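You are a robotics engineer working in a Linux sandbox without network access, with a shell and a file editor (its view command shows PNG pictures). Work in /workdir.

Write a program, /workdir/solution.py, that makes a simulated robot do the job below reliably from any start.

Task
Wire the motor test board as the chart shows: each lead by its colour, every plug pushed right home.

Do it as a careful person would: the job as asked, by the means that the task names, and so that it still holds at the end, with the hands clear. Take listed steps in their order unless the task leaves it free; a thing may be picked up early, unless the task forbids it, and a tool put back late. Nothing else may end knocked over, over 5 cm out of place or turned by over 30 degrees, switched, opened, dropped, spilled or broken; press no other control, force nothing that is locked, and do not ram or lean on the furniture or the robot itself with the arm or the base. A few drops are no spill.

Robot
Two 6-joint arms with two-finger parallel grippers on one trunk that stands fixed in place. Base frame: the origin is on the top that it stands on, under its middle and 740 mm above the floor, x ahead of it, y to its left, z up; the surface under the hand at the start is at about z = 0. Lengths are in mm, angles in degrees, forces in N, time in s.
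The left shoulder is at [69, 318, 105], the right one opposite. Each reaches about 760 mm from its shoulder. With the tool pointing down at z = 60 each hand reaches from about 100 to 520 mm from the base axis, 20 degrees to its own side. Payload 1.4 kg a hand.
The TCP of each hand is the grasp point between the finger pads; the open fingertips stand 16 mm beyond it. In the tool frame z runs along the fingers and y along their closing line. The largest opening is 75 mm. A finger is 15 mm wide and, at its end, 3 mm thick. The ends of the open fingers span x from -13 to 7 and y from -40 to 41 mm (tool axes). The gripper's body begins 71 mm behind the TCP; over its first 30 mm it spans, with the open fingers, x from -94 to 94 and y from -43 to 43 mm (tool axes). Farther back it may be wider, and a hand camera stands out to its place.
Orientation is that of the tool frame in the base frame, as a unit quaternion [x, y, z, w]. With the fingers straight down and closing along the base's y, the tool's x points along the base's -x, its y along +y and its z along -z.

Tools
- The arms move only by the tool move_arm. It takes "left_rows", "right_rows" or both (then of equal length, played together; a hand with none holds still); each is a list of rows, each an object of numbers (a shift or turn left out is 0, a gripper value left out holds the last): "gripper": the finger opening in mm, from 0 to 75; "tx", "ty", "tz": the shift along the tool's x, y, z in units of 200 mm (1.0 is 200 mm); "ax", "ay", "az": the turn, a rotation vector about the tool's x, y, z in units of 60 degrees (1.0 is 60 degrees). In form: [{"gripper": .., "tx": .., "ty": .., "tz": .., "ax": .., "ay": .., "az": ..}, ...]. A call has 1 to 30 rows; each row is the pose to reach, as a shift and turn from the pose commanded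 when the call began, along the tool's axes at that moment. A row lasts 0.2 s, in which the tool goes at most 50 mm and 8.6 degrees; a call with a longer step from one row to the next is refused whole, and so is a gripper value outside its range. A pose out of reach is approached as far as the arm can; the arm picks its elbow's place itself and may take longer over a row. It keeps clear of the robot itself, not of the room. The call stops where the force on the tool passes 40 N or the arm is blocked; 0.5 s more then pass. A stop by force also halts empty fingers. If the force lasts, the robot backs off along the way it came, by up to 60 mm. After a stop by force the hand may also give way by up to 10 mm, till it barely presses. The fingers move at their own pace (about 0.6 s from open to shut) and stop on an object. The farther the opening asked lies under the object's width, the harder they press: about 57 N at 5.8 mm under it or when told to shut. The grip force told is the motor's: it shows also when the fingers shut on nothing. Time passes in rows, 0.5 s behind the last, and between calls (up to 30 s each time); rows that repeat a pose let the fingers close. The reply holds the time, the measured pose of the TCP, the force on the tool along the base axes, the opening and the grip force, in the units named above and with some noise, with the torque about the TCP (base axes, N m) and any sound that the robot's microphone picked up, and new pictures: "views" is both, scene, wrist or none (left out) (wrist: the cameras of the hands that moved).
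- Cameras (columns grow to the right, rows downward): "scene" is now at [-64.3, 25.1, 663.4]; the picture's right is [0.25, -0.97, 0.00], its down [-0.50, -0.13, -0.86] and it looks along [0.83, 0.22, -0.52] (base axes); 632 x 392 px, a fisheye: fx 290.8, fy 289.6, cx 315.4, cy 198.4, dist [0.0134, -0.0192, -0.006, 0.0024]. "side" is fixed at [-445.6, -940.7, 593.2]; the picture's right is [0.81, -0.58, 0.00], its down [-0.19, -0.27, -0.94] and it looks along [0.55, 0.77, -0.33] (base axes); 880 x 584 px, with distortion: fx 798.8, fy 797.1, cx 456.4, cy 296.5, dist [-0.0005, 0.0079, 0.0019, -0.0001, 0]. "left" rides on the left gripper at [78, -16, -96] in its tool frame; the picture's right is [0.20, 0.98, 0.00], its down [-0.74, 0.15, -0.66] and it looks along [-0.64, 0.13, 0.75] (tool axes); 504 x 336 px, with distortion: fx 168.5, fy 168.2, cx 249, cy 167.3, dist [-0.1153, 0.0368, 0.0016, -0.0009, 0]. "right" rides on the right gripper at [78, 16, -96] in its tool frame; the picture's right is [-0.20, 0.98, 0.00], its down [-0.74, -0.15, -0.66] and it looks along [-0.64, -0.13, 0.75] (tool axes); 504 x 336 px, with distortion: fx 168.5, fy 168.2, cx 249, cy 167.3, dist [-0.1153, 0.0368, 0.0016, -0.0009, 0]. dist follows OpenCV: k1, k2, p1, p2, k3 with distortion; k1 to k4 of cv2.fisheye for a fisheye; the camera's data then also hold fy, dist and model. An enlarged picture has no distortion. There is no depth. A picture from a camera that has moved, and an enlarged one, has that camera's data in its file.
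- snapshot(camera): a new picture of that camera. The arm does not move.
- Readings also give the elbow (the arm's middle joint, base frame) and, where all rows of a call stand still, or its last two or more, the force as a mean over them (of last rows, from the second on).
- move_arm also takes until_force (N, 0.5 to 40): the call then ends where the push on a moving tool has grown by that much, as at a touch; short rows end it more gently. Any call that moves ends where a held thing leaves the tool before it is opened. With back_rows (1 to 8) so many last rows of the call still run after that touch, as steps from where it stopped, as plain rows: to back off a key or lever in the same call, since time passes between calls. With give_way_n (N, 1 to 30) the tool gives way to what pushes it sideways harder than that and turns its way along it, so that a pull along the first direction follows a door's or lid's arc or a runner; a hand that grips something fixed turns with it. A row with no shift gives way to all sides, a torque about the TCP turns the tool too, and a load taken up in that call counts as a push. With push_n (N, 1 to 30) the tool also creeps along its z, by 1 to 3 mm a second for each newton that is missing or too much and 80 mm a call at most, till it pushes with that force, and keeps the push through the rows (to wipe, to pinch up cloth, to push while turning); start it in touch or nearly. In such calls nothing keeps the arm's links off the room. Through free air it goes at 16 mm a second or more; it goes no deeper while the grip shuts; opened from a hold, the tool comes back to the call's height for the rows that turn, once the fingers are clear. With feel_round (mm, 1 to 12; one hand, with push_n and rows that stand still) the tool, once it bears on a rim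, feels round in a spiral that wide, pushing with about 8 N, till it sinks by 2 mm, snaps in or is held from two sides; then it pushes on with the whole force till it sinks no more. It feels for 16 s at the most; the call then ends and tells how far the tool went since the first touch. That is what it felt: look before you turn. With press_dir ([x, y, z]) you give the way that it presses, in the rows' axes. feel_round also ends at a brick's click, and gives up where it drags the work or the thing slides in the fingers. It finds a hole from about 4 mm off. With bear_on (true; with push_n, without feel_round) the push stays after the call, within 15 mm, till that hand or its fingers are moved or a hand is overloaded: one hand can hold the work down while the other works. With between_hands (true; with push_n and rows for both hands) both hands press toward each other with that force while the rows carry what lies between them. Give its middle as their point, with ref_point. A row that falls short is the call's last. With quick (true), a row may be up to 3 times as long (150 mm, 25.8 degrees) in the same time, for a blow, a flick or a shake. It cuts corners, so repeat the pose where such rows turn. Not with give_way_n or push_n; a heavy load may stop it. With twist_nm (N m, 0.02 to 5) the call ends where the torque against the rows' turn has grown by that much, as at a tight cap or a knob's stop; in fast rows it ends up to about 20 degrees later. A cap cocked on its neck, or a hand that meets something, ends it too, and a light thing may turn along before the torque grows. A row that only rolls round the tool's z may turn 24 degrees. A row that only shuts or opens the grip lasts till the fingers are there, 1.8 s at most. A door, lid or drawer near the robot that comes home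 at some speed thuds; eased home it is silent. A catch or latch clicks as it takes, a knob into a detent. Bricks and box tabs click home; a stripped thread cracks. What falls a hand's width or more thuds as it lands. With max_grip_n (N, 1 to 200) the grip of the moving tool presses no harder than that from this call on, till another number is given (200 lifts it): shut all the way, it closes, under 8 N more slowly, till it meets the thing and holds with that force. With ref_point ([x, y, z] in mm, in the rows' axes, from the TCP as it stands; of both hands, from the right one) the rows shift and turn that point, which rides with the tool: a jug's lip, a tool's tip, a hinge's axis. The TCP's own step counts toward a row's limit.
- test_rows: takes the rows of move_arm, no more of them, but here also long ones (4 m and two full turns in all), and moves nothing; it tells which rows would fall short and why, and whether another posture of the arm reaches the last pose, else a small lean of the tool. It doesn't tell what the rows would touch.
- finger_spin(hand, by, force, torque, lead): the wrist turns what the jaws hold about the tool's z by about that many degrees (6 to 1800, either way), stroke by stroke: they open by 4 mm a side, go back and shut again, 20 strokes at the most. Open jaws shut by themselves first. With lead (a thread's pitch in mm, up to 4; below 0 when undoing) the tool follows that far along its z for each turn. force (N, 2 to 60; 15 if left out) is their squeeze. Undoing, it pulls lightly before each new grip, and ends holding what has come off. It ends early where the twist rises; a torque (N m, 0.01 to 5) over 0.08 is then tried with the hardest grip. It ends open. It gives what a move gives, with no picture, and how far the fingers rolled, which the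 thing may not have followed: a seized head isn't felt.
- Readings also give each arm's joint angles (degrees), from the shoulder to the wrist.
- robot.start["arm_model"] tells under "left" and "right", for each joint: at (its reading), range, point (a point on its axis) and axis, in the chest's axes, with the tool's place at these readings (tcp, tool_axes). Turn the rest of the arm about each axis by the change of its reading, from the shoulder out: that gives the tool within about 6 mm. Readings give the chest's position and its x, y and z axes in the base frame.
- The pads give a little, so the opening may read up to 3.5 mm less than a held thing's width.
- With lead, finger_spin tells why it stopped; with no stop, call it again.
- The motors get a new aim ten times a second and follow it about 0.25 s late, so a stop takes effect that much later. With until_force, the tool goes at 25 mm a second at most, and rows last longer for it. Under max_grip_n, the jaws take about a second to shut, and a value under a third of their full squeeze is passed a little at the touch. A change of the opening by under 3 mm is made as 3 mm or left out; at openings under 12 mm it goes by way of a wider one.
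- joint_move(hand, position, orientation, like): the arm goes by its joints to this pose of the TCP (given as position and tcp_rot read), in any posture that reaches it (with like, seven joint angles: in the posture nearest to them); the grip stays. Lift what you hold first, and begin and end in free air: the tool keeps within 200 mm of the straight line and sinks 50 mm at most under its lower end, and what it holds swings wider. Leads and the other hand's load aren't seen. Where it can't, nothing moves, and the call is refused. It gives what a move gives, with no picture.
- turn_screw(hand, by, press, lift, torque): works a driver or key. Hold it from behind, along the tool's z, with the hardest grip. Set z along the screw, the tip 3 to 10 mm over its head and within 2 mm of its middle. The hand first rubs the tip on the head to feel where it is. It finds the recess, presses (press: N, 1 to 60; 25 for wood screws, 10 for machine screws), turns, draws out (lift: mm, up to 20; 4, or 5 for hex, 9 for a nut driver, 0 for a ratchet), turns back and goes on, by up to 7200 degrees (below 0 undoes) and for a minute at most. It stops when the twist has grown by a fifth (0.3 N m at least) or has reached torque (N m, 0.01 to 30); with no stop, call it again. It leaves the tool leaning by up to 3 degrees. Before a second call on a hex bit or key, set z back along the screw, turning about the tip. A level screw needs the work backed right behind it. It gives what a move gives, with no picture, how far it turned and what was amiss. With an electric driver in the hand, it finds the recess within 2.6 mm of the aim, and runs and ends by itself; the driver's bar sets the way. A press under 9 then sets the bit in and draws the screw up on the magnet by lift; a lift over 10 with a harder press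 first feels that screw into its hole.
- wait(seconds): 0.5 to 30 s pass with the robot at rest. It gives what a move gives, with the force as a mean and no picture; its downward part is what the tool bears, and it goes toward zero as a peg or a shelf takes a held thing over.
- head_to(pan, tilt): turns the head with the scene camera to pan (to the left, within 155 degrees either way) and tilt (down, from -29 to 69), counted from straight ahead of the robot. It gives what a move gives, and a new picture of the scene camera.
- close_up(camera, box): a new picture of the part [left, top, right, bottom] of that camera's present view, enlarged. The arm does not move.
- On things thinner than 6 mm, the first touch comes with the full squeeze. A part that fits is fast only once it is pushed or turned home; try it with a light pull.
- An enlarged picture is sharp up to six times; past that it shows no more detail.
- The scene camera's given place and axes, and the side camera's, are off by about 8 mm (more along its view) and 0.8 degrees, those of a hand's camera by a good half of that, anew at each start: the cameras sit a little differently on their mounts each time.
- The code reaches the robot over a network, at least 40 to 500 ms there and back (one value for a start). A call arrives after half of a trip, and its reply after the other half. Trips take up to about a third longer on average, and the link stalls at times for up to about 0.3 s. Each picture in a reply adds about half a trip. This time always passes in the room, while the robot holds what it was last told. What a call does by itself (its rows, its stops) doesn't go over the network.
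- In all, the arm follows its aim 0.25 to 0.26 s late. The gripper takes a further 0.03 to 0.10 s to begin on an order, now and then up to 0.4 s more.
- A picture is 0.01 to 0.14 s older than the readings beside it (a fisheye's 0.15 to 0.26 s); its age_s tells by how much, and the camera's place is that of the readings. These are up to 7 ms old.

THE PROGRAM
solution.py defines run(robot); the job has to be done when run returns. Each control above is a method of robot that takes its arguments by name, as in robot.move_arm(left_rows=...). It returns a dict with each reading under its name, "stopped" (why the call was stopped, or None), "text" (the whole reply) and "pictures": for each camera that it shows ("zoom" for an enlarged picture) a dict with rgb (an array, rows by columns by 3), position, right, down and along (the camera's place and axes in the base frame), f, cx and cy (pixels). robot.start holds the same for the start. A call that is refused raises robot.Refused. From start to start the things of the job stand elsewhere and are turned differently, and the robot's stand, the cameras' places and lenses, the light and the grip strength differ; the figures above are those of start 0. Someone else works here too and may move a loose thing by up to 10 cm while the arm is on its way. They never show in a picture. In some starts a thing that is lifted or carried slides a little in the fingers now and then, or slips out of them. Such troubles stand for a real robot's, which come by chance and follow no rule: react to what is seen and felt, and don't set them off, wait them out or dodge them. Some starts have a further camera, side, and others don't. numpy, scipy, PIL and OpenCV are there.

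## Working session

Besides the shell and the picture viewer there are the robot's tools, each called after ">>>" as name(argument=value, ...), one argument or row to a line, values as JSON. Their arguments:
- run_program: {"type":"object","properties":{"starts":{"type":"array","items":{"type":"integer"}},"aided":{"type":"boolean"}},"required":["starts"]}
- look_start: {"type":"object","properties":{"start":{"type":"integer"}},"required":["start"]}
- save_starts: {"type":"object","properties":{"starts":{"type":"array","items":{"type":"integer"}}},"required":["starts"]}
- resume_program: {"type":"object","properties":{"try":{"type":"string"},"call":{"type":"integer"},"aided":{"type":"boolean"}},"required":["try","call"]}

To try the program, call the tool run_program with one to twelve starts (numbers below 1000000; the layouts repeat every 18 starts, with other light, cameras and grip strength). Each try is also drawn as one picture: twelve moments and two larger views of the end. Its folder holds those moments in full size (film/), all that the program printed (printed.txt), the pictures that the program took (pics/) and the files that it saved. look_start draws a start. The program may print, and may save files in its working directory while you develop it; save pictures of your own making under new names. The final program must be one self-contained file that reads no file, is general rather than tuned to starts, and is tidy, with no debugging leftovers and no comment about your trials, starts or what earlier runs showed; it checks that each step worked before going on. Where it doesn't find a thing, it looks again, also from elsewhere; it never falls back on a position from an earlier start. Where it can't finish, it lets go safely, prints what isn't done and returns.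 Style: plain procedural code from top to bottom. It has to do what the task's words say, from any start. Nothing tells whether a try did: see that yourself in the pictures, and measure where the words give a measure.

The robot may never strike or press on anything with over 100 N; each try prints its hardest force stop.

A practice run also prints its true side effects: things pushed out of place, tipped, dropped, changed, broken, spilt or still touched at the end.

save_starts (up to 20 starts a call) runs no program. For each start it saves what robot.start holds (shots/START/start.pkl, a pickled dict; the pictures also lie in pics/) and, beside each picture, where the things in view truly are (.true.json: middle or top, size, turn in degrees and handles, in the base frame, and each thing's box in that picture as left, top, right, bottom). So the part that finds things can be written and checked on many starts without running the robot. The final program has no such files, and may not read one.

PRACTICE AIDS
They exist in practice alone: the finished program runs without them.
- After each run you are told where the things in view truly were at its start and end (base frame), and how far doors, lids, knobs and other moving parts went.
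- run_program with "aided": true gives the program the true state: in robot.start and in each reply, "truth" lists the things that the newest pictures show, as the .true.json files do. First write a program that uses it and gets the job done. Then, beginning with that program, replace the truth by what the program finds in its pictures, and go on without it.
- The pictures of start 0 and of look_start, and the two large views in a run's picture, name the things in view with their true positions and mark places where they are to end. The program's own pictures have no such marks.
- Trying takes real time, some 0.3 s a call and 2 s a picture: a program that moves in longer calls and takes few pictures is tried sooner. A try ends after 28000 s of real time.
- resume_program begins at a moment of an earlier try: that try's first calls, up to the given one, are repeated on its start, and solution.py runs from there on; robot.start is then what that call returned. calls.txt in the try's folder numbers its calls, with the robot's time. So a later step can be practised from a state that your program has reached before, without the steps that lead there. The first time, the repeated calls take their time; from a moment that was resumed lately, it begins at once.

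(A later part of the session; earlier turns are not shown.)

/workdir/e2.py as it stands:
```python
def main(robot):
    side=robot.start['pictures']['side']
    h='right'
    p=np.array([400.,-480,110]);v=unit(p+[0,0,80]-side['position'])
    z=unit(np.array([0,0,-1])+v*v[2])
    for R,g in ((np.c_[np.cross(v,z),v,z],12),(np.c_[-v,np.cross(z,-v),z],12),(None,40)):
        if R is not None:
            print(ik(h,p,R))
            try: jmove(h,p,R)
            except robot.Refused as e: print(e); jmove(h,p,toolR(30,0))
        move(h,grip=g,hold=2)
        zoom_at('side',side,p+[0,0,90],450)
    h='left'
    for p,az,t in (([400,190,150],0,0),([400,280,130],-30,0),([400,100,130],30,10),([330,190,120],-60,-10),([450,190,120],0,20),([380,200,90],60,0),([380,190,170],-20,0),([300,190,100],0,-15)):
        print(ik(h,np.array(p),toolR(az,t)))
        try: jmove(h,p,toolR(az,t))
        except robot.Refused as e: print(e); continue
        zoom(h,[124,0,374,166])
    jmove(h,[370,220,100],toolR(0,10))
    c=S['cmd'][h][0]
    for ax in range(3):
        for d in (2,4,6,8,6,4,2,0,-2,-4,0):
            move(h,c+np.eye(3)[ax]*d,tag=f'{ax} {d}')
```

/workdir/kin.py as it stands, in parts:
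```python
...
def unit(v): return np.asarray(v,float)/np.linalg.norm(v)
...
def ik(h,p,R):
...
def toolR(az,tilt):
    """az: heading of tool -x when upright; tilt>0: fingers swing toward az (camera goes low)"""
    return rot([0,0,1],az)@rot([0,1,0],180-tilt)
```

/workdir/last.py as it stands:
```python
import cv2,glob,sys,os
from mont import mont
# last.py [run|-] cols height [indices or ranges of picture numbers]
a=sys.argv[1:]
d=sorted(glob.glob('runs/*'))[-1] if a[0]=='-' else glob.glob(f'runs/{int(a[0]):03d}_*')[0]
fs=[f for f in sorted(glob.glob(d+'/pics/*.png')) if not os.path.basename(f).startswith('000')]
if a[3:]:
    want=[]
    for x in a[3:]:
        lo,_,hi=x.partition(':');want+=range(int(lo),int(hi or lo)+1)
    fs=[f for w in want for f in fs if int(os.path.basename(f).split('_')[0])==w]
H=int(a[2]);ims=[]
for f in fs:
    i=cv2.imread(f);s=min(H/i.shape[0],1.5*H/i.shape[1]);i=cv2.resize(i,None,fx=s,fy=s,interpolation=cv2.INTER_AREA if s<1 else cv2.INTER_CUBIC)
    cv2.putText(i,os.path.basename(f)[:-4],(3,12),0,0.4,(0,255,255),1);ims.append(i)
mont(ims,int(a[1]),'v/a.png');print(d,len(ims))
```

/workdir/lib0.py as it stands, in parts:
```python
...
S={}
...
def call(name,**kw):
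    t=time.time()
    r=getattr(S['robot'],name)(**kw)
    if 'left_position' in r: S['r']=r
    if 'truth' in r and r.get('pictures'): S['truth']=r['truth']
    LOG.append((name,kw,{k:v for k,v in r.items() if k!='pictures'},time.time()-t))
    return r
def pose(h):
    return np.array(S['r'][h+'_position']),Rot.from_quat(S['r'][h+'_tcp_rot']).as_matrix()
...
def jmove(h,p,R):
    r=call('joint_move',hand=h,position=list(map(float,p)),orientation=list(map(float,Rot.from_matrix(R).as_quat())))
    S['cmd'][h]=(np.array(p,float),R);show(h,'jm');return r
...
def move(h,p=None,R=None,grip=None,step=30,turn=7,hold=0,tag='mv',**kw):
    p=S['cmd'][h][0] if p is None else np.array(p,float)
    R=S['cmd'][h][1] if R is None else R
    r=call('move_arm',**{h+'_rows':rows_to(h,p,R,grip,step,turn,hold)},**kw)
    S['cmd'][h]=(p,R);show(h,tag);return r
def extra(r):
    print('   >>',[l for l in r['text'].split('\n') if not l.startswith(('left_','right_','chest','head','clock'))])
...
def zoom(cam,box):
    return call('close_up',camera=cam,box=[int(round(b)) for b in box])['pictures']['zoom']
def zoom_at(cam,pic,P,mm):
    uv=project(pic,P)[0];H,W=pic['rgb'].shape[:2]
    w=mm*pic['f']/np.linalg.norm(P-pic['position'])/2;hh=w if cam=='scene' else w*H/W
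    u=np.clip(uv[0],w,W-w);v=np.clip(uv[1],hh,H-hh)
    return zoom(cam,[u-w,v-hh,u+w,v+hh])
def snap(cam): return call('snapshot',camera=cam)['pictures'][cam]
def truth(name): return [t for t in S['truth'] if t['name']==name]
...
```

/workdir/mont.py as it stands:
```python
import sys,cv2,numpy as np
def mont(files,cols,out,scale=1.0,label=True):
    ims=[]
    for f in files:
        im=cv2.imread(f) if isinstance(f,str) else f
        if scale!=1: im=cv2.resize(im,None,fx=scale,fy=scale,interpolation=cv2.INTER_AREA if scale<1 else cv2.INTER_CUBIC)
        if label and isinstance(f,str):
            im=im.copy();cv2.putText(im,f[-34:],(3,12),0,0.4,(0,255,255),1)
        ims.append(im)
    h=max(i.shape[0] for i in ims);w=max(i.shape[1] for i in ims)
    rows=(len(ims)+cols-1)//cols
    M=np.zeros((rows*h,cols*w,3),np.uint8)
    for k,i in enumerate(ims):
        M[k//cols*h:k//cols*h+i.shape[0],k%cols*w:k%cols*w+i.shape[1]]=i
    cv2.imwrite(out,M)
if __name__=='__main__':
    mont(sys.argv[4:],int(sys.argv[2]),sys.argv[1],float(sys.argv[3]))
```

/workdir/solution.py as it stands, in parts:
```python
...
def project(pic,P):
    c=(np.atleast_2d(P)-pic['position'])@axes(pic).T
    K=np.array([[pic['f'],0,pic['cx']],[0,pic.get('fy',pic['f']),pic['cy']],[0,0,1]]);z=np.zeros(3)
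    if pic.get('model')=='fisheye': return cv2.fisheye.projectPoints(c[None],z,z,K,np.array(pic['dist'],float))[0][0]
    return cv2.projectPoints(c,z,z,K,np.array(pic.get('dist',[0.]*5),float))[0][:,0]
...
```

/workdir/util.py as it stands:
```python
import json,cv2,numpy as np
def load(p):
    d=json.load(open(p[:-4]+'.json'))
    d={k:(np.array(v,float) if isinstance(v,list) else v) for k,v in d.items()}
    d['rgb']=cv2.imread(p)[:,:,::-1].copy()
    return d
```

```bash
cd /workdir; head -50 runs/005*/printed.txt | cut -c1-110;  python3 last.py - 4 320
```

```text
[-24.2  55.   30.5 108.6 107.9  39.4]
it found no way there; nothing moved
jm 1 t1.2 rt0.7 right [ 398.4 -477.8  112.5] off [-1.6  2.2  2.5] [ 0.2 -0.2 -0.2] F [-10.0, 4.4, -5.9] op 74.
mv 2 t2.8 rt1.1 right [ 398.7 -478.7  111.9] off [-1.3  1.3  1.9] [-0.1 -0.1 -0.2] F [-7.1, 2.4, -2.2] op 11.9
[-16.7  50.5  43.1 102.8 105.9 -43. ]
it found no way there; nothing moved
jm 4 t3.9 rt0.5 right [ 398.7 -478.7  111.9] off [-1.3  1.3  1.9] [-0.1 -0.1 -0.2] F [-6.2, 2.8, -2.4] op 11.9
mv 5 t5.1 rt0.7 right [ 398.8 -478.7  111.9] off [-1.2  1.3  1.9] [-0.1 -0.1 -0.2] F [-6.3, 2.2, -3.1] op 11.9
mv 7 t7.5 rt1.5 right [ 398.9 -478.6  112.1] off [-1.1  1.4  2.1] [ 0.1 -0.2 -0.2] F [-1.3, -0.5, 0.1] op 39.9
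[16.  30.5 60.  89.5 90.  16. ]
it found no way there; nothing moved
[  6.3  24.5  73.6  81.9  90.  -23.7]
jm 9 t9.3 rt1.9 left [400.7 279.8 129.2] off [ 0.7 -0.2 -0.8] [-0.5 -0.5 -0.1] F [-5.4, 0.8, -3.5] op 74.9 0.1
[28.7 28.4 66.7 79.6 98.5 58.3]
jm 11 t10.8 rt1.6 left [397.8 100.8 132. ] off [-2.2  0.8  2. ] [-0.5  0.4 -0.2] F [-3.9, 2.4, -0.7] op 74.9 0
[ 29.4  20.   84.6  84.   95.1 -30.2]
jm 13 t12.3 rt1.6 left [334.5 190.6 117.6] off [ 4.5  0.6 -2.4] [ 0.2 -0.3  0.4] F [7.8, -4.3, 2.4] op 74.9 0.
[16.4 20.8 80.8 59.1 95.5 15.4]
jm 15 t13.5 rt1.3 left [445.8 190.8 119.5] off [-4.2  0.8 -0.5] [ 0.7  0.8 -0.5] F [1.0, -0.1, 0.2] op 74.9 0.
[10.3 16.9 93.1 70.  90.  70.3]
jm 17 t14.8 rt1.3 left [382.7 199.2  86.9] off [ 2.7 -0.8 -3.1] [ 0.5  0.  -0.4] F [-0.6, 0.3, -2.3] op 74.9 0
[19.1 27.1 60.5 92.4 90.  -0.9]
it found no way there; nothing moved
[18.7 20.3 90.7 83.3 85.2 18.1]
jm 19 t16.2 rt0.9 left [301.  192.3 100. ] off [1.  2.3 0. ] [ 0.3 -0.6  0.4] F [-8.5, 3.2, -2.1] op 74.9 0.0 
jm 21 t17.3 rt1.0 left [369.8 217.   98.6] off [-0.2 -3.  -1.4] [-0.2  0.7 -0. ] F [1.1, -1.2, -1.1] op 74.9 0
0 2 22 t18.1 rt0.8 left [369.8 218.   98.5] off [-2.2 -2.  -1.5] [-0.2  0.7  0.1] F [1.0, -1.7, -0.4] op 74.9 
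0 4 23 t18.9 rt0.6 left [370.9 218.3  99. ] off [-3.1 -1.7 -1. ] [-0.2  0.6  0.1] F [-4.7, 1.7, -2.6] op 74.9 
0 6 24 t19.7 rt0.5 left [371.4 218.4  99.5] off [-4.6 -1.6 -0.5] [-0.2  0.5  0.1] F [-4.0, -0.2, -1.9] op 74.9
0 8 25 t20.5 rt0.5 left [374.3 218.5  99.9] off [-3.7 -1.5 -0.1] [-0.2  0.2 -0. ] F [-5.6, 0.7, -2.8] op 74.9 
0 6 26 t21.3 rt0.6 left [374.1 217.7 100.1] off [-1.9 -2.3  0.1] [-0.3  0.2 -0. ] F [3.8, -0.7, 1.0] op 74.9 0
0 4 27 t22.1 rt1.0 left [374.1 218.5 100. ] off [ 0.1 -1.5  0. ] [-0.2  0.2 -0. ] F [0.3, -0.5, 0.1] op 74.9 0
0 2 28 t22.9 rt0.6 left [373.7 218.4  99.6] off [ 1.7 -1.6 -0.4] [-0.2  0.4 -0. ] F [4.5, -1.8, 1.9] op 74.9 0
0 0 29 t23.8 rt0.6 left [370.2 219.   97. ] off [ 0.2 -1.  -3. ] [-0.1  1.1 -0. ] F [4.8, -0.6, 0.9] op 74.9 0
0 -2 30 t24.6 rt0.6 left [368.9 218.8  98.2] off [ 0.9 -1.2 -1.8] [-0.1  0.8 -0.1] F [4.9, -1.4, 1.8] op 74.9 
0 -4 31 t25.4 rt0.7 left [366.9 219.1  98. ] off [ 0.9 -0.9 -2. ] [-0.1  0.9 -0.1] F [4.4, -1.3, 0.7] op 74.9 
0 0 32 t26.2 rt0.5 left [367.1 219.2  97.9] off [-2.9 -0.8 -2.1] [-0.1  0.9 -0.1] F [-4.5, 1.5, -3.5] op 74.9 
1 2 33 t27.0 rt0.5 left [367.2 220.1  97.9] off [-2.8 -1.9 -2.1] [-0.1  0.9  0.1] F [-0.3, -0.8, -0.6] op 74.9
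1 4 34 t27.9 rt1.4 left [367.7 222.2  98.2] off [-2.3 -1.8 -1.8] [-0.1  0.9 -0. ] F [0.6, -0.6, -1.1] op 74.9 
1 6 35 t28.7 rt0.9 left [368.  223.5  98.3] off [-2.  -2.5 -1.7] [-0.   0.9  0.1] F [2.6, -0.9, 0.0] op 74.9 0
1 8 36 t29.5 rt0.9 left [368.6 225.8  98.2] off [-1.4 -2.2 -1.8] [-0.   0.9  0.1] F [1.7, -1.2, -0.3] op 74.9 
1 6 37 t30.4 rt0.9 left [368.5 225.3  98.2] off [-1.5 -0.7 -1.8] [0.  0.9 0. ] F [0.8, -0.7, -0.5] op 74.9 0.1
1 4 38 t31.1 rt0.9 left [368.3 224.3  98.1] off [-1.7  0.3 -1.9] [ 0.   0.9 -0.1] F [-1.5, 0.7, -1.5] op 74.9 
1 2 39 t32.0 rt0.7 left [368.  223.6  98.1] off [-2.   1.6 -1.9] [0.  0.9 0. ] F [0.3, -0.3, -1.0] op 74.9 0.1
1 0 40 t32.8 rt0.6 left [367.9 221.9  98.2] off [-2.1  1.9 -1.8] [0.  0.9 0. ] F [-1.2, 1.0, -1.5] op 74.9 0.2
1 -2 41 t33.6 rt1.1 left [367.3 220.   98.5] off [-2.7  2.  -1.5] [-0.1  0.9 -0. ] F [1.0, 0.5, 0.3] op 74.9 0
1 -4 42 t34.4 rt0.6 left [367.  218.5  98.2] off [-3.   2.5 -1.8] [-0.1  0.9 -0. ] F [-2.7, 1.6, -2.0] op 74.9
1 0 43 t35.2 rt0.6 left [367.5 219.5  98.3] off [-2.5 -0.5 -1.7] [-0.1  0.8  0.1] F [0.4, -0.1, 0.0] op 74.9 0
2 2 44 t36.0 rt0.6 left [367.5 219.6  98.4] off [-2.5 -0.4 -3.6] [-0.1  0.8  0.1] F [-2.9, 0.3, -2.0] op 74.9 
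2 4 45 t36.8 rt0.5 left [368.8 219.3 100.1] off [-1.2 -0.7 -3.9] [-0.2  0.6  0.1] F [-2.7, 0.5, -3.1] op 74.9 
runs/005_start0 9
```

View /workdir/v/a.png

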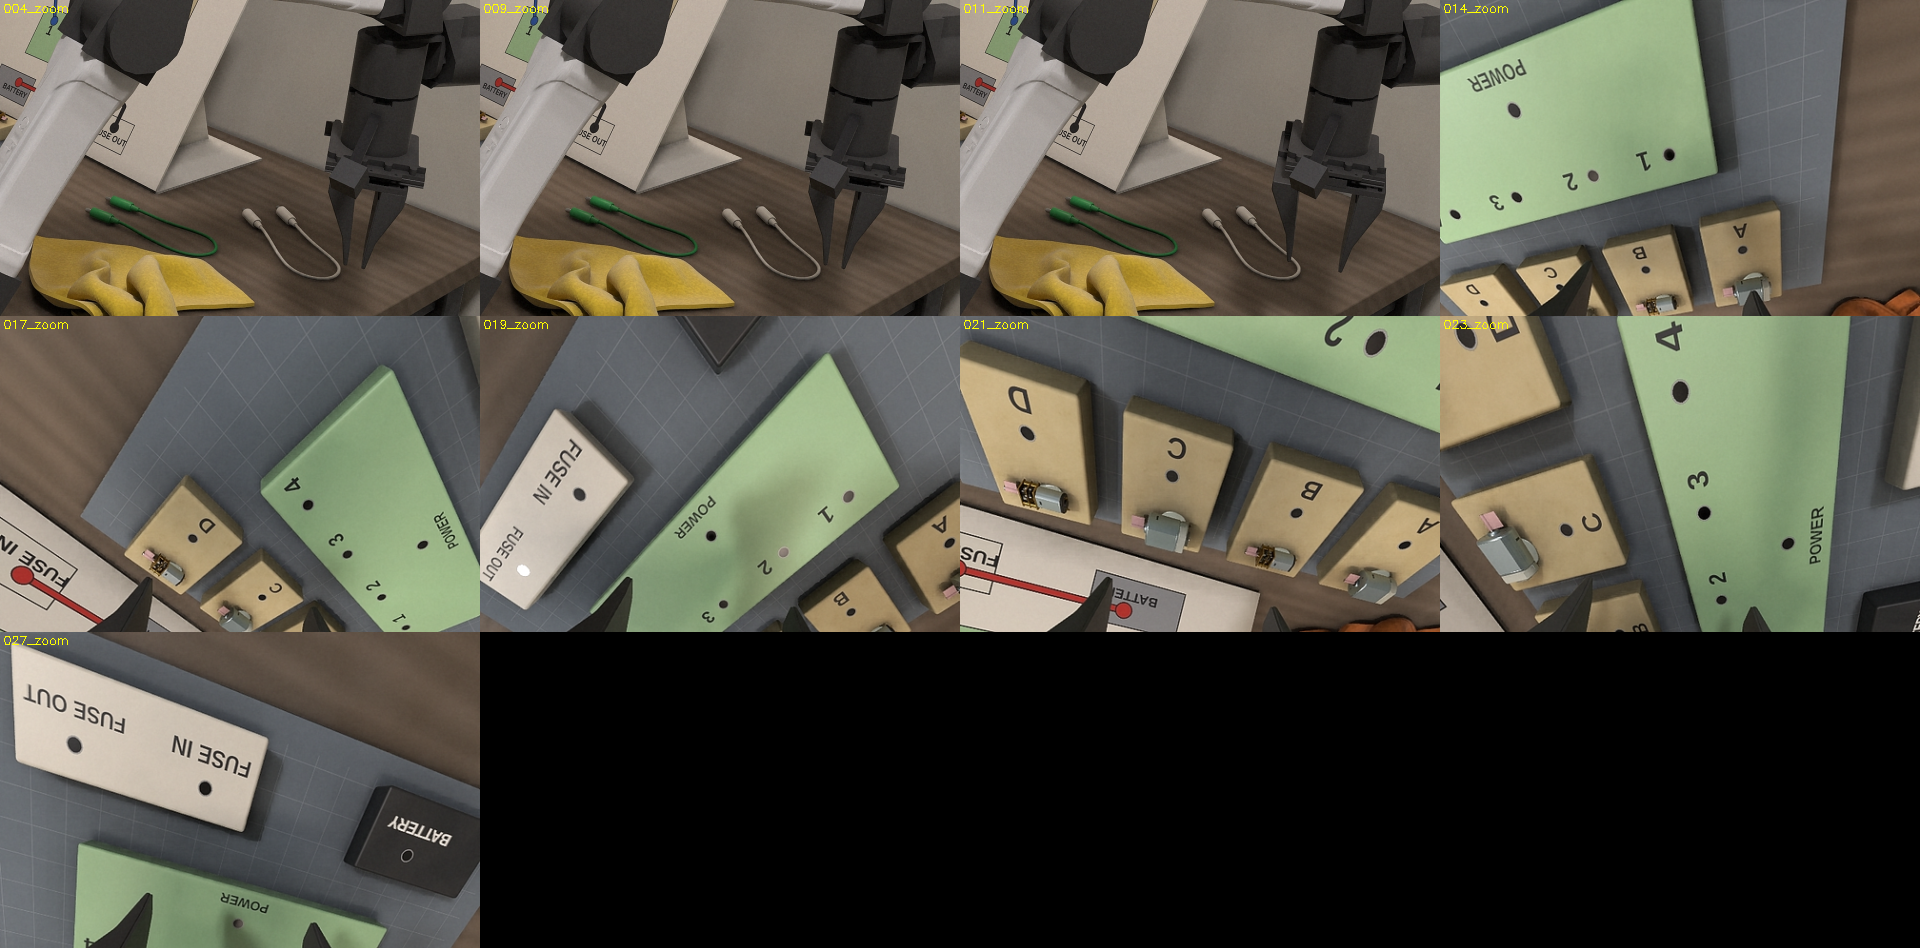

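```bash
cd /workdir; cat > ba.py <<'E'
from util import *
from scipy.optimize import least_squares
from scipy.spatial.transform import Rotation as Rot
np.set_printoptions(precision=2,suppress=True,linewidth=200)
N='A B C D 1 2 3 4 P BAT FI FO'.split()
k=504/480
def W(ox,oy,**d): return {n.strip('_'):((x-ox)*k,(y-oy)*k) for n,(x,y) in d.items()}
obs={
'005_start0/pics/014':W(1440,0,P=(1514,110),_1=(1669,155),_2=(1593,176),_3=(1516,197),_4=(1455,215),A=(1742,250),B=(1645,270),C=(1559,287),D=(1484,303)),
'005_start0/pics/017':W(0,316,D=(192,538),C=(262,598),_4=(308,505),_3=(347,554),_2=(381,597),_1=(406,627),P=(422,545)),
'005_start0/pics/019':W(480,316,FI=(579,494),FO=(523,570),P=(711,536),_1=(848,496),_2=(784,552),_3=(723,604),B=(851,612),A=(949,543)),
'005_start0/pics/021':W(960,316,D=(1027,433),C=(1172,476),B=(1296,513),A=(1404,545),_2=(1375,342)),
'005_start0/pics/023':W(1440,316,D=(1466,338),C=(1566,530),_4=(1680,391),_3=(1704,513),_2=(1721,600),P=(1788,543)),
'005_start0/pics/027':W(0,632,FO=(74,745),FI=(205,788),BAT=(407,856),P=(237,924)),
'002_start0/pics/003':dict(zip(N,[(229,124),(316,140),(405,157),(498,175),(237,198),(298,211),(368,225),(432,238),(315,261),(162,315),(337,356),(434,378)])),
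'002_start0/pics/009':dict(zip('A B C 1 2 3 4 P BAT FI FO'.split(),[(497,105),(586,148),(681,194),(417,156),(475,186),(544,222),(609,256),(436,224),(204,200),(353,287),(440,339)])),
}
pics={f:load(f'runs/{f}_zoom.png') for f in obs}
area={}
for f,o in obs.items():
    im=pics[f]['rgb'].astype(np.float32)
    for n,(u,v) in list(o.items()):
        r=16 if '021' in f or '023' in f else 11 if '005' in f else 9
        for it in range(3):
            P=cv2.getRectSubPix(im,(2*r+1,2*r+1),(float(u),float(v)))
            bg=np.median(np.r_[P[0],P[-1],P[:,0],P[:,-1]],0)
            d=np.abs(P-bg).sum(2)
            if n=='BAT':
                m=(P.sum(2)>bg.sum()+50).astype(np.uint8);m[np.hypot(*np.mgrid[-r:r+1,-r:r+1])>r-1]=0
                hull=cv2.convexHull(cv2.findNonZero(m));w=cv2.fillConvexPoly(np.zeros_like(d),hull,1.)
            else:
                c=d[r-1:r+2,r-1:r+2].mean();_,l=cv2.connectedComponents((d>c/2).astype(np.uint8));m=cv2.dilate((l==l[r,r]).astype(np.uint8),np.ones((3,3)))
                w=np.clip(d/c,0,1)*m
            M=cv2.moments(w);u+=M['m10']/M['m00']-r;v+=M['m01']/M['m00']-r
        if np.hypot(u-o[n][0],v-o[n][1])>2.5: print('drop',f,n);del o[n]
        else: o[n]=(u,v);area[f,n]=M['m00']
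X0=np.array([[440,305],[440,230],[440,155],[440,80],[367,270],[367,220],[367,165],[367,115],[325,193],[255,283],[255,153],[255,85]],float)
X0=np.c_[X0,np.full(12,38.)]
F=list(obs)
def res(x):
    X=x[:36].reshape(12,3);out=[];pri=[]
    for i,f in enumerate(F):
        p=pics[f];d=x[38+6*i:44+6*i]
        A=np.array([p['right'],p['down'],p['along']])@Rot.from_rotvec(np.radians(d[3:])).as_matrix().T
        for n,uv in obs[f].items():
            c=A@(X[N.index(n)]-p['position']-d[:3]);ff=p['f']*(1+x[36]*('005' in f))
            out+=[(c[0]/c[2]*ff+p['cx']-uv[0])/.3,(c[1]/c[2]*ff*(1+x[37]*('005' in f))+p['cy']-uv[1])/.3]
        pri+=list(d[:3]/6)+list(d[3:]/(2.5 if '005' in f else .8))
    return np.r_[out,pri,(X[:8,2]-X[:8,2].mean())/.3]
r=least_squares(res,np.r_[X0.ravel(),np.zeros(2+6*len(F))],loss='soft_l1',x_scale='jac')
X=r.x[:36].reshape(12,3);print('rms px',.3*np.sqrt(np.mean(r.fun[:-56]**2)),r.x[36:38]*100)
ey=X[0]-X[3]+X[4]-X[7];ey[2]=0;ey/=np.linalg.norm(ey);ex=np.cross(ey,[0,0,1]);print(X[8],ex)
for n,x in zip(N,X): print(n,x,np.array([(x-X[8])@ex,(x-X[8])@ey]))
for i,f in enumerate(F):
    d=r.x[38+6*i:44+6*i];p=pics[f];dia=[]
    for n in obs[f]:
        v=X[N.index(n)]-p['position']-d[:3];z=v@Rot.from_rotvec(np.radians(d[3:])).apply(p['along'])
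        dia.append(np.sqrt(area[f,n]*z**3/p['f']**2/abs(v[2])*4/np.pi))
    print(f,d,np.median(dia).round(2))
import pickle;pickle.dump((F,r.x,X),open('ba.pkl','wb'))
E
python3 ba.py
```

```text
drop 005_start0/pics/019 2
drop 005_start0/pics/023 D
rms px 0.12578729637706185 [-0.4  -0.33]
[320.2  204.27  30.23] [ 1.  0. -0.]
A [435.54 318.32  30.16] [115.63 113.76]
B [435.8  242.47  30.08] [115.69  37.9 ]
C [435.96 166.51  30.16] [115.66 -38.06]
D [436.19  90.73  30.08] [ 115.69 -113.83]
1 [361.96 282.35  30.12] [41.96 77.98]
2 [362.03 232.35  30.17] [41.9  27.98]
3 [362.19 176.42  30.12] [ 41.92 -27.96]
4 [362.3  126.47  30.17] [ 41.89 -77.91]
P [320.2  204.27  30.23] [0. 0.]
BAT [247.91 293.81  30.5 ] [-72.07  89.73]
FI [248.51 164.42  30.16] [-71.8  -39.66]
FO [248.74  96.47  30.11] [ -71.75 -107.61]
005_start0/pics/014 [-0.85 -1.53 -0.22 -1.45  0.13  4.42] 6.68
005_start0/pics/017 [ 2.17  0.29  2.53 -1.4   0.37  4.31] 6.68
005_start0/pics/019 [-4.06  0.03 -2.33 -0.81 -0.37  4.84] 6.68
005_start0/pics/021 [-1.31 -2.14  1.87 -2.35  0.52  3.65] 6.61
005_start0/pics/023 [ 4.95  1.26  2.37 -0.62  0.11  4.31] 6.58
005_start0/pics/027 [ 3.4   0.72  0.28 -0.32  0.03  5.02] 6.94
002_start0/pics/003 [  0.46   0.78 -11.62   0.88   0.37   0.37] 6.56
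002_start0/pics/009 [-4.89  0.46  1.13 -0.03 -0.02 -0.46] 6.65
```

```bash
cd /workdir
cat > e2.py <<'E'
def main(robot):
    side=robot.start['pictures']['side']
    h='right'
    p=np.array([250.,-800,200]);v=unit(p+[-20,80,0]-side['position'])
    z=unit(np.cross(v,[0,0,1]))
    out=[]
    for R,g in ((np.c_[np.cross(v,z),v,z],0),(np.c_[v,np.cross(z,v),z],12),(None,30)):
        if R is not None:
            print(ik(h,p,R)); jmove(h,p,R)
        move(h,grip=g,hold=2)
        out.append((pose(h),zoom_at('side',side,p-z*90,400)))
    pickle.dump(out,open('g.pkl','wb'))
E
cat kin.py lib0.py e2.py > solution.py
```

```text
(no output)
```

>>> run_program(
  starts=[0],
)

```text
start 0: the program ran to its end; ended at 8 s after 8 calls; force stops 0; side effects: none; picture: runs/006_start0/film.png
truly, at the start (base frame, mm): red lead middle [134.0, 759.0, 3.0]; red plug middle [107.0, 679.0, 6.0], turned -5.0 degrees; red plug middle [149.0, 676.0, 6.0], turned 176.0 degrees; black lead middle [316.0, 774.0, 3.0]; black plug middle [285.0, 695.0, 6.0], turned -7.0 degrees; black plug middle [327.0, 690.0, 6.0], turned 174.0 degrees; blue lead middle [493.0, 672.0, 3.0]; blue plug middle [467.0, 592.0, 6.0], turned -4.0 degrees; blue plug middle [509.0, 589.0, 6.0], turned 177.0 degrees; yellow lead middle [424.0, 684.0, 3.0]; yellow plug middle [394.0, 605.0, 6.0], turned -8.0 degrees; yellow plug middle [435.0, 600.0, 6.0], turned 174.0 degrees; green lead middle [449.0, -236.0, 3.0]; green plug middle [414.0, -159.0, 6.0], turned -170.0 degrees; green plug middle [455.0, -152.0, 6.0], turned 10.0 degrees; white lead middle [531.0, -347.0, 3.0]
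truly, at the end (base frame, mm): red lead middle [134.0, 759.0, 3.0]; red plug middle [107.0, 679.0, 6.0], turned -5.0 degrees; red plug middle [149.0, 676.0, 6.0], turned 176.0 degrees; black lead middle [316.0, 774.0, 3.0]; black plug middle [285.0, 695.0, 6.0], turned -7.0 degrees; black plug middle [327.0, 690.0, 6.0], turned 174.0 degrees; blue lead middle [493.0, 672.0, 3.0]; blue plug middle [467.0, 592.0, 6.0], turned -4.0 degrees; blue plug middle [509.0, 589.0, 6.0], turned 177.0 degrees; yellow lead middle [424.0, 684.0, 3.0]; yellow plug middle [394.0, 605.0, 6.0], turned -8.0 degrees; yellow plug middle [435.0, 600.0, 6.0], turned 174.0 degrees; green lead middle [449.0, -236.0, 3.0]; green plug middle [414.0, -159.0, 6.0], turned -170.0 degrees; green plug middle [455.0, -152.0, 6.0], turned 10.0 degrees; white lead middle [531.0, -347.0, 3.0]
[-64.7  12.6 120.7 -43.3  97.2 -29. ]
jm 1 t1.6 rt2.0 right [ 253.  -802.2  195.2] off [ 3.  -2.2 -4.8] [ 0.9 -0.2  0.6] F [3.9, -6.7, -2.1] op 74.9 0.1 None
mv 2 t3.2 rt1.9 right [ 252.  -801.4  193.4] off [ 2.  -1.4 -6.6] [0.9 0.2 0.4] F [1.5, -3.5, 0.4] op 0.0 44.2 None
[-74.   14.1 123.3 -47.4  88.   61. ]
jm 4 t4.7 rt1.7 right [ 250.7 -800.2  207. ] off [ 0.7 -0.2  7. ] [-0.8  0.1 -0.4] F [1.1, -0.5, 2.3] op 0.0 43.6 None
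mv 5 t6.1 rt1.6 right [ 250.4 -800.2  206.6] off [ 0.4 -0.2  6.6] [-0.6 -0.  -0.1] F [0.7, 1.1, 1.0] op 11.9 0.0 None
mv 7 t7.7 rt1.1 right [ 250.7 -800.1  206.7] off [ 0.7 -0.1  6.7] [-0.7 -0.1 -0.2] F [0.6, 0.1, 1.9] op 30.1 0.1 None
```

```bash
cd /workdir; cat > t.py <<'E'
from solution import *
from mont import mont
out=pickle.load(open('runs/006_start0/g.pkl','rb'));ims=[]
for k,((p,R),pic) in enumerate(out[:2]):
    im=(255*(pic['rgb'][:,:,::-1]/255.)**.55).astype(np.uint8).copy();ax=R[:,0 if k==0 else 1]
    for a in range(-100,101,20):
        for z in range(-200,21,20):
            u=project(pic,p+ax*a+R[:,2]*z)[0].round().astype(int);cv2.circle(im,tuple(u),3 if a==0==z else 1,(0,0,255),-1)
            if z==20: cv2.putText(im,str(a),tuple(u+[5,4]),0,.4,(0,0,255))
            if a==100: cv2.putText(im,str(z),tuple(u+[-12,14]),0,.35,(0,0,255))
    ims.append(im)
mont(ims,2,'v/a.png')
E
python3 t.py
```

```text
(no output)
```

View /workdir/v/a.png

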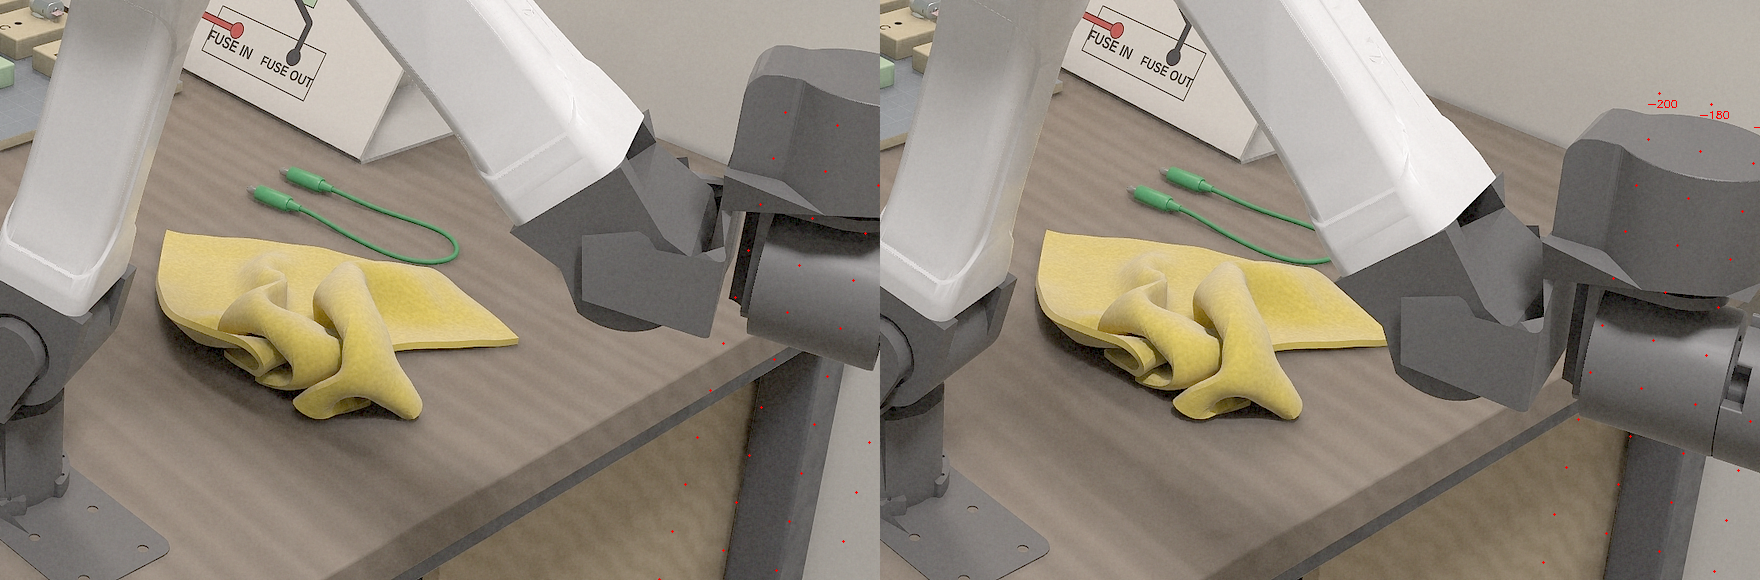

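```bash
cd /workdir; cat > e3.py <<'E'
def plug(col,near):
    snap('scene')
    t=min(truth(col+' plug'),key=lambda t:np.linalg.norm(np.array(t['centre'])-near))
    print('   plug',t['centre'],t['tilt'],t['foot_top_z']);return np.array(t['centre'])
def main(robot):
    h='right'
    sc=call('head_to',pan=-20,tilt=45)['pictures']['scene']
    p=np.array([230.,-760,230]);v=unit(p+[-20,60,0]-sc['position'])
    z=unit(np.array([.35,-.93,0])-v*(v@[.35,-.93,0]))
    out=[]
    for R,g in ((np.c_[np.cross(v,z),v,z],0),(np.c_[v,np.cross(z,v),z],12)):
        print(ik(h,p+[0,0,100],R)); jmove(h,p+[0,0,100],R)
        move(h,grip=g,hold=2)
        out.append((pose(h),zoom_at('scene',sc,p+[0,0,100]-z*80,290)))
    pickle.dump(out,open('g.pkl','wb'))
    sc=call('head_to',pan=5,tilt=55)['pictures']['scene']
    g=np.array([414.,-159,6])
    R=toolR(-80+3,0)
    jmove(h,[400,-330,130],toolR(0,0))
    jmove(h,g+[0,0,90],R)
    move(h,g+[0,-3,40],grip=30,hold=1)
    zoom(h,[169,70,329,176])
    r=move(h,g+[0,-3,0],until_force=6,step=8);extra(r)
    zoom(h,[169,70,329,176])
    p,_=pose(h);S['cmd'][h]=(p-[0,0,4],R)
    move(h,grip=0,hold=1)
    move(h,p+[0,0,80])
    plug('green',pose(h)[0])
    zoom(h,[189,100,309,180])
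    R=toolR(64,45);d=R[:,0]
    s=np.array([248.5,96.5,30])
    move(h,s-d*22+[0,0,40],R)
    move(h,s-d*22+[0,0,15],R)
    c=plug('green',pose(h)[0]);print('tip',c+d*20)
    zoom(h,[189,90,309,170])
    zoom_at('side',robot.start['pictures']['side'],s,220)
E
cat kin.py lib0.py e3.py > solution.py
```

```text
(no output)
```

>>> run_program(
  starts=[0],
  aided=true,
)

```text
start 0: the program crashed; ended at 2 s after 2 calls; force stops 0; side effects: none; picture: runs/007_start0/film.png
truly, at the start (base frame, mm): red lead middle [134.0, 759.0, 3.0]; red plug middle [107.0, 679.0, 6.0], turned -5.0 degrees; red plug middle [149.0, 676.0, 6.0], turned 176.0 degrees; black lead middle [316.0, 774.0, 3.0]; black plug middle [285.0, 695.0, 6.0], turned -7.0 degrees; black plug middle [327.0, 690.0, 6.0], turned 174.0 degrees; blue lead middle [493.0, 672.0, 3.0]; blue plug middle [467.0, 592.0, 6.0], turned -4.0 degrees; blue plug middle [509.0, 589.0, 6.0], turned 177.0 degrees; yellow lead middle [424.0, 684.0, 3.0]; yellow plug middle [394.0, 605.0, 6.0], turned -8.0 degrees; yellow plug middle [435.0, 600.0, 6.0], turned 174.0 degrees; green lead middle [449.0, -236.0, 3.0]; green plug middle [414.0, -159.0, 6.0], turned -170.0 degrees; green plug middle [455.0, -152.0, 6.0], turned 10.0 degrees; white lead middle [531.0, -347.0, 3.0]
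truly, at the end (base frame, mm): red lead middle [134.0, 759.0, 3.0]; red plug middle [107.0, 679.0, 6.0], turned -5.0 degrees; red plug middle [149.0, 676.0, 6.0], turned 176.0 degrees; black lead middle [316.0, 774.0, 3.0]; black plug middle [285.0, 695.0, 6.0], turned -7.0 degrees; black plug middle [327.0, 690.0, 6.0], turned 174.0 degrees; blue lead middle [493.0, 672.0, 3.0]; blue plug middle [467.0, 592.0, 6.0], turned -4.0 degrees; blue plug middle [509.0, 589.0, 6.0], turned 177.0 degrees; yellow lead middle [424.0, 684.0, 3.0]; yellow plug middle [394.0, 605.0, 6.0], turned -8.0 degrees; yellow plug middle [435.0, 600.0, 6.0], turned 174.0 degrees; green lead middle [449.0, -236.0, 3.0]; green plug middle [414.0, -159.0, 6.0], turned -170.0 degrees; green plug middle [455.0, -152.0, 6.0], turned 10.0 degrees; white lead middle [531.0, -347.0, 3.0]
[ -62.1   41.9  106.4 -119.4   97.5  -94.2]
Traceback (most recent call last):
  File "solution.py", line 96, in run
    try: main(robot)
         ~~~~^^^^^^^
  File "solution.py", line 109, in main
    print(ik(h,p+[0,0,100],R)); jmove(h,p+[0,0,100],R)
                                ~~~~~^^^^^^^^^^^^^^^^^
  File "solution.py", line 58, in jmove
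    r=call('joint_move',hand=h,position=list(map(float,p)),orientation=list(map(float,Rot.from_matrix(R).as_quat())))
  File "solution.py", line 43, in call
    r=getattr(S['robot'],name)(**kw)
Refused: it found no way there; nothing moved
```

```bash
cd /workdir; sed -i s/006_/007_/ t.py; python3 t.py; mv v/a.png v/b.png; ls runs/007*/pics/*zoom.png | tail -5 | xargs python3 mont.py v/a.png 3 0.8
```

```text
Traceback (most recent call last):
  File "/workdir/t.py", line 3, in <module>
    out=pickle.load(open('runs/007_start0/g.pkl','rb'));ims=[]
                    ~~~~^^^^^^^^^^^^^^^^^^^^^^^^^^^^^^
FileNotFoundError: [Errno 2] No such file or directory: 'runs/007_start0/g.pkl'
ls: cannot access 'runs/007*/pics/*zoom.png': No such file or directory
Traceback (most recent call last):
  File "/workdir/mont.py", line 17, in <module>
    mont(sys.argv[4:],int(sys.argv[2]),sys.argv[1],float(sys.argv[3]))
    ~~~~^^^^^^^^^^^^^^^^^^^^^^^^^^^^^^^^^^^^^^^^^^^^^^^^^^^^^^^^^^^^^^
  File "/workdir/mont.py", line 10, in mont
    h=max(i.shape[0] for i in ims);w=max(i.shape[1] for i in ims)
ValueError: max() iterable argument is empty
```

View /workdir/v/b.png

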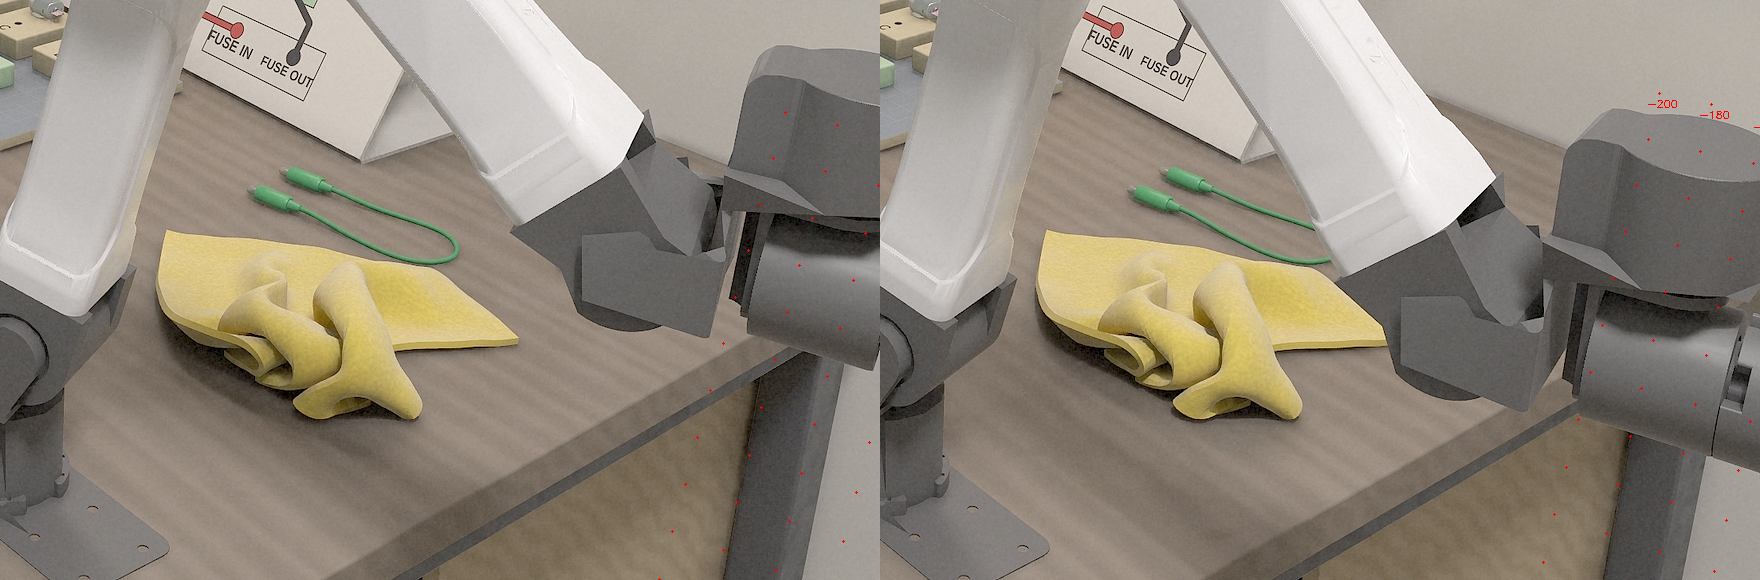

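View /workdir/v/a.png

```text
The path /workdir/v/a.png does not exist. Please provide a valid path.
```

```bash
cd /workdir; python3 - <<'E'
import re
s=open('e3.py').read()
a=s.index("    sc=call('head_to',pan=-20");b=s.index("    pickle.dump(out")
s=s[:a]+'''    sc=call('head_to',pan=-10,tilt=35)['pictures']['scene']
    p=np.array([300.,100,300]);v=unit(p+[-20,-60,0]-sc['position'])
    z=unit(np.array([.25,.93,0])-v*(v@[.25,.93,0]))
    out=[]
    for R,g in ((np.c_[np.cross(-v,z),-v,z],0),(np.c_[v,np.cross(z,v),z],12)):
        print(ik(h,p,R)); jmove(h,p,R)
        move(h,grip=g,hold=2)
        out.append((pose(h),zoom_at('scene',sc,p-z*80,290)))
'''+s[b:]
open('e3.py','w').write(s)
from kin import *
p=np.array([300.,100,300]);v=unit(p+[-20,-60,0]-[-65,-15,655]);z=unit(np.array([.25,.93,0])-v*(v@[.25,.93,0]))
for R in (np.c_[np.cross(-v,z),-v,z],np.c_[v,np.cross(z,v),z]): print(ik('right',p,R))
print(ik('right',np.array([414,-159,96]),toolR(-77,0)),ik('right',np.array([414,-159,6]),toolR(-77,0)))
E
cat kin.py lib0.py e3.py > solution.py
```

```text
[ 41.31033224   5.08185106 120.99580884 -53.20432411  46.35654014
  58.85153992]
[ 49.51491387  -4.34813952 129.43788674 -50.3152659   54.23842806
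 -34.11714359]
[15.09127337 23.40893233 82.84376555 73.74730212 90.         92.09127337] [15.09127337 27.5939325  97.71997106 54.68609643 90.         92.09127337]
```

>>> run_program(
  starts=[0],
  aided=true,
)

```text
start 0: the program ran to its end; ended at 25 s after 23 calls; force stops 0; side effects: patch green a is still touched; picture: runs/008_start0/film.png
truly, at the start (base frame, mm): red lead middle [134.0, 759.0, 3.0]; red plug middle [107.0, 679.0, 6.0], turned -5.0 degrees; red plug middle [149.0, 676.0, 6.0], turned 176.0 degrees; black lead middle [316.0, 774.0, 3.0]; black plug middle [285.0, 695.0, 6.0], turned -7.0 degrees; black plug middle [327.0, 690.0, 6.0], turned 174.0 degrees; blue lead middle [493.0, 672.0, 3.0]; blue plug middle [467.0, 592.0, 6.0], turned -4.0 degrees; blue plug middle [509.0, 589.0, 6.0], turned 177.0 degrees; yellow lead middle [424.0, 684.0, 3.0]; yellow plug middle [394.0, 605.0, 6.0], turned -8.0 degrees; yellow plug middle [435.0, 600.0, 6.0], turned 174.0 degrees; green lead middle [449.0, -236.0, 3.0]; green plug middle [414.0, -159.0, 6.0], turned -170.0 degrees; green plug middle [455.0, -152.0, 6.0], turned 10.0 degrees; white lead middle [531.0, -347.0, 3.0]
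truly, at the end (base frame, mm): red lead middle [134.0, 759.0, 3.0]; red plug middle [107.0, 679.0, 6.0], turned -5.0 degrees; red plug middle [149.0, 676.0, 6.0], turned 176.0 degrees; black lead middle [316.0, 774.0, 3.0]; black plug middle [285.0, 695.0, 6.0], turned -7.0 degrees; black plug middle [327.0, 690.0, 6.0], turned 174.0 degrees; blue lead middle [493.0, 672.0, 3.0]; blue plug middle [467.0, 592.0, 6.0], turned -4.0 degrees; blue plug middle [509.0, 589.0, 6.0], turned 177.0 degrees; yellow lead middle [424.0, 684.0, 3.0]; yellow plug middle [394.0, 605.0, 6.0], turned -8.0 degrees; yellow plug middle [435.0, 600.0, 6.0], turned 174.0 degrees; green lead middle [339.0, 84.0, 38.0]; green plug middle [259.0, 112.0, 52.0], turned 52.0 degrees; green plug middle [448.0, 10.0, 8.0], turned 58.0 degrees; white lead middle [531.0, -347.0, 3.0]
[ 41.3   5.2 121.  -53.6  46.3  59.2]
jm 2 t3.1 rt1.7 right [306.  101.5 297.3] off [ 6.   1.5 -2.7] [-0.3  0.6 -0.9] F [4.6, 4.3, 1.2] op 74.9 0.2 None
mv 3 t4.7 rt1.2 right [304.7 101.4 297.2] off [ 4.7  1.4 -2.8] [-0.2  0.3 -0.5] F [2.6, 2.7, 0.5] op 0.0 43.8 None
[ 49.5  -4.3 129.5 -50.7  54.2 -33.8]
jm 5 t6.2 rt1.1 right [302.  101.6 300.5] off [2.  1.6 0.5] [0.2 0.  0.6] F [1.8, 2.4, -1.5] op 0.0 43.8 None
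mv 6 t7.6 rt1.0 right [301.7 101.8 298.7] off [ 1.7  1.8 -1.3] [-0.   0.2  0.5] F [4.3, 2.9, 0.5] op 11.9 0.0 None
jm 9 t10.8 rt1.4 right [ 398.9 -328.4  131.6] off [-1.1  1.6  1.6] [ 0.3 -0.6  0.3] F [-6.5, 0.1, -3.7] op 11.9 0.1 None
jm 10 t12.2 rt1.0 right [ 413.6 -158.3   93. ] off [-0.4  0.7 -3. ] [0.5 1.  0.1] F [8.4, 1.8, 2.6] op 11.9 0.1 None
mv 11 t13.4 rt0.8 right [ 415.1 -158.1   52.3] off [1.1 3.9 6.3] [ 0.9 -0.6  0.1] F [1.7, 0.4, 2.8] op 30.1 0.1 None
mv 13 t15.7 rt1.6 right [ 415.8 -158.6   14.7] off [1.8 3.4 8.7] [ 0.9 -0.4  0.1] F [1.3, 0.0, 4.9] op 30.1 0.1 None
   >> ["right joints allow a turn about the tool's z of: [20.0, -220.0]"]
mv 15 t17.1 rt1.4 right [ 411.7 -159.7   14.4] off [-4.1 -1.1  3.7] [0.5 0.5 0.1] F [0.1, 1.5, 4.1] op 10.5 57.4 None
mv 16 t18.3 rt2.2 right [ 411.6 -160.2   81.9] off [ -4.2  -1.6 -12.8] [0.4 1.2 0.1] F [-1.8, 0.2, -5.0] op 10.5 57.2 None
   plug [411.0, -160.0, 73.0] 91 [66.0, 80.0]
mv 19 t23.4 rt8.2 right [253.5  99.2  78.6] off [ -1.8 -11.3  -7. ] [-0.9  0.4 -1.1] F [-3.1, -8.0, -1.2] op 10.5 57.3 None
mv 20 t24.2 rt1.3 right [255.6 105.5  63.3] off [ 0.3 -5.   2.7] [ 0.4 -0.1 -0.8] F [1.2, 0.5, 3.2] op 10.5 56.7 None
   plug [259.0, 112.0, 52.0] 45 [32.0, 73.0]
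tip [252.8  99.3  37.9]
```

```bash
cd /workdir; rm -f v/*; sed -i s/007_/008_/ t.py; python3 t.py; mv v/a.png v/b.png; ls runs/008*/pics/*zoom.png | tail -5 | xargs python3 mont.py v/a.png 3 0.6
```

```text
(no output)
```

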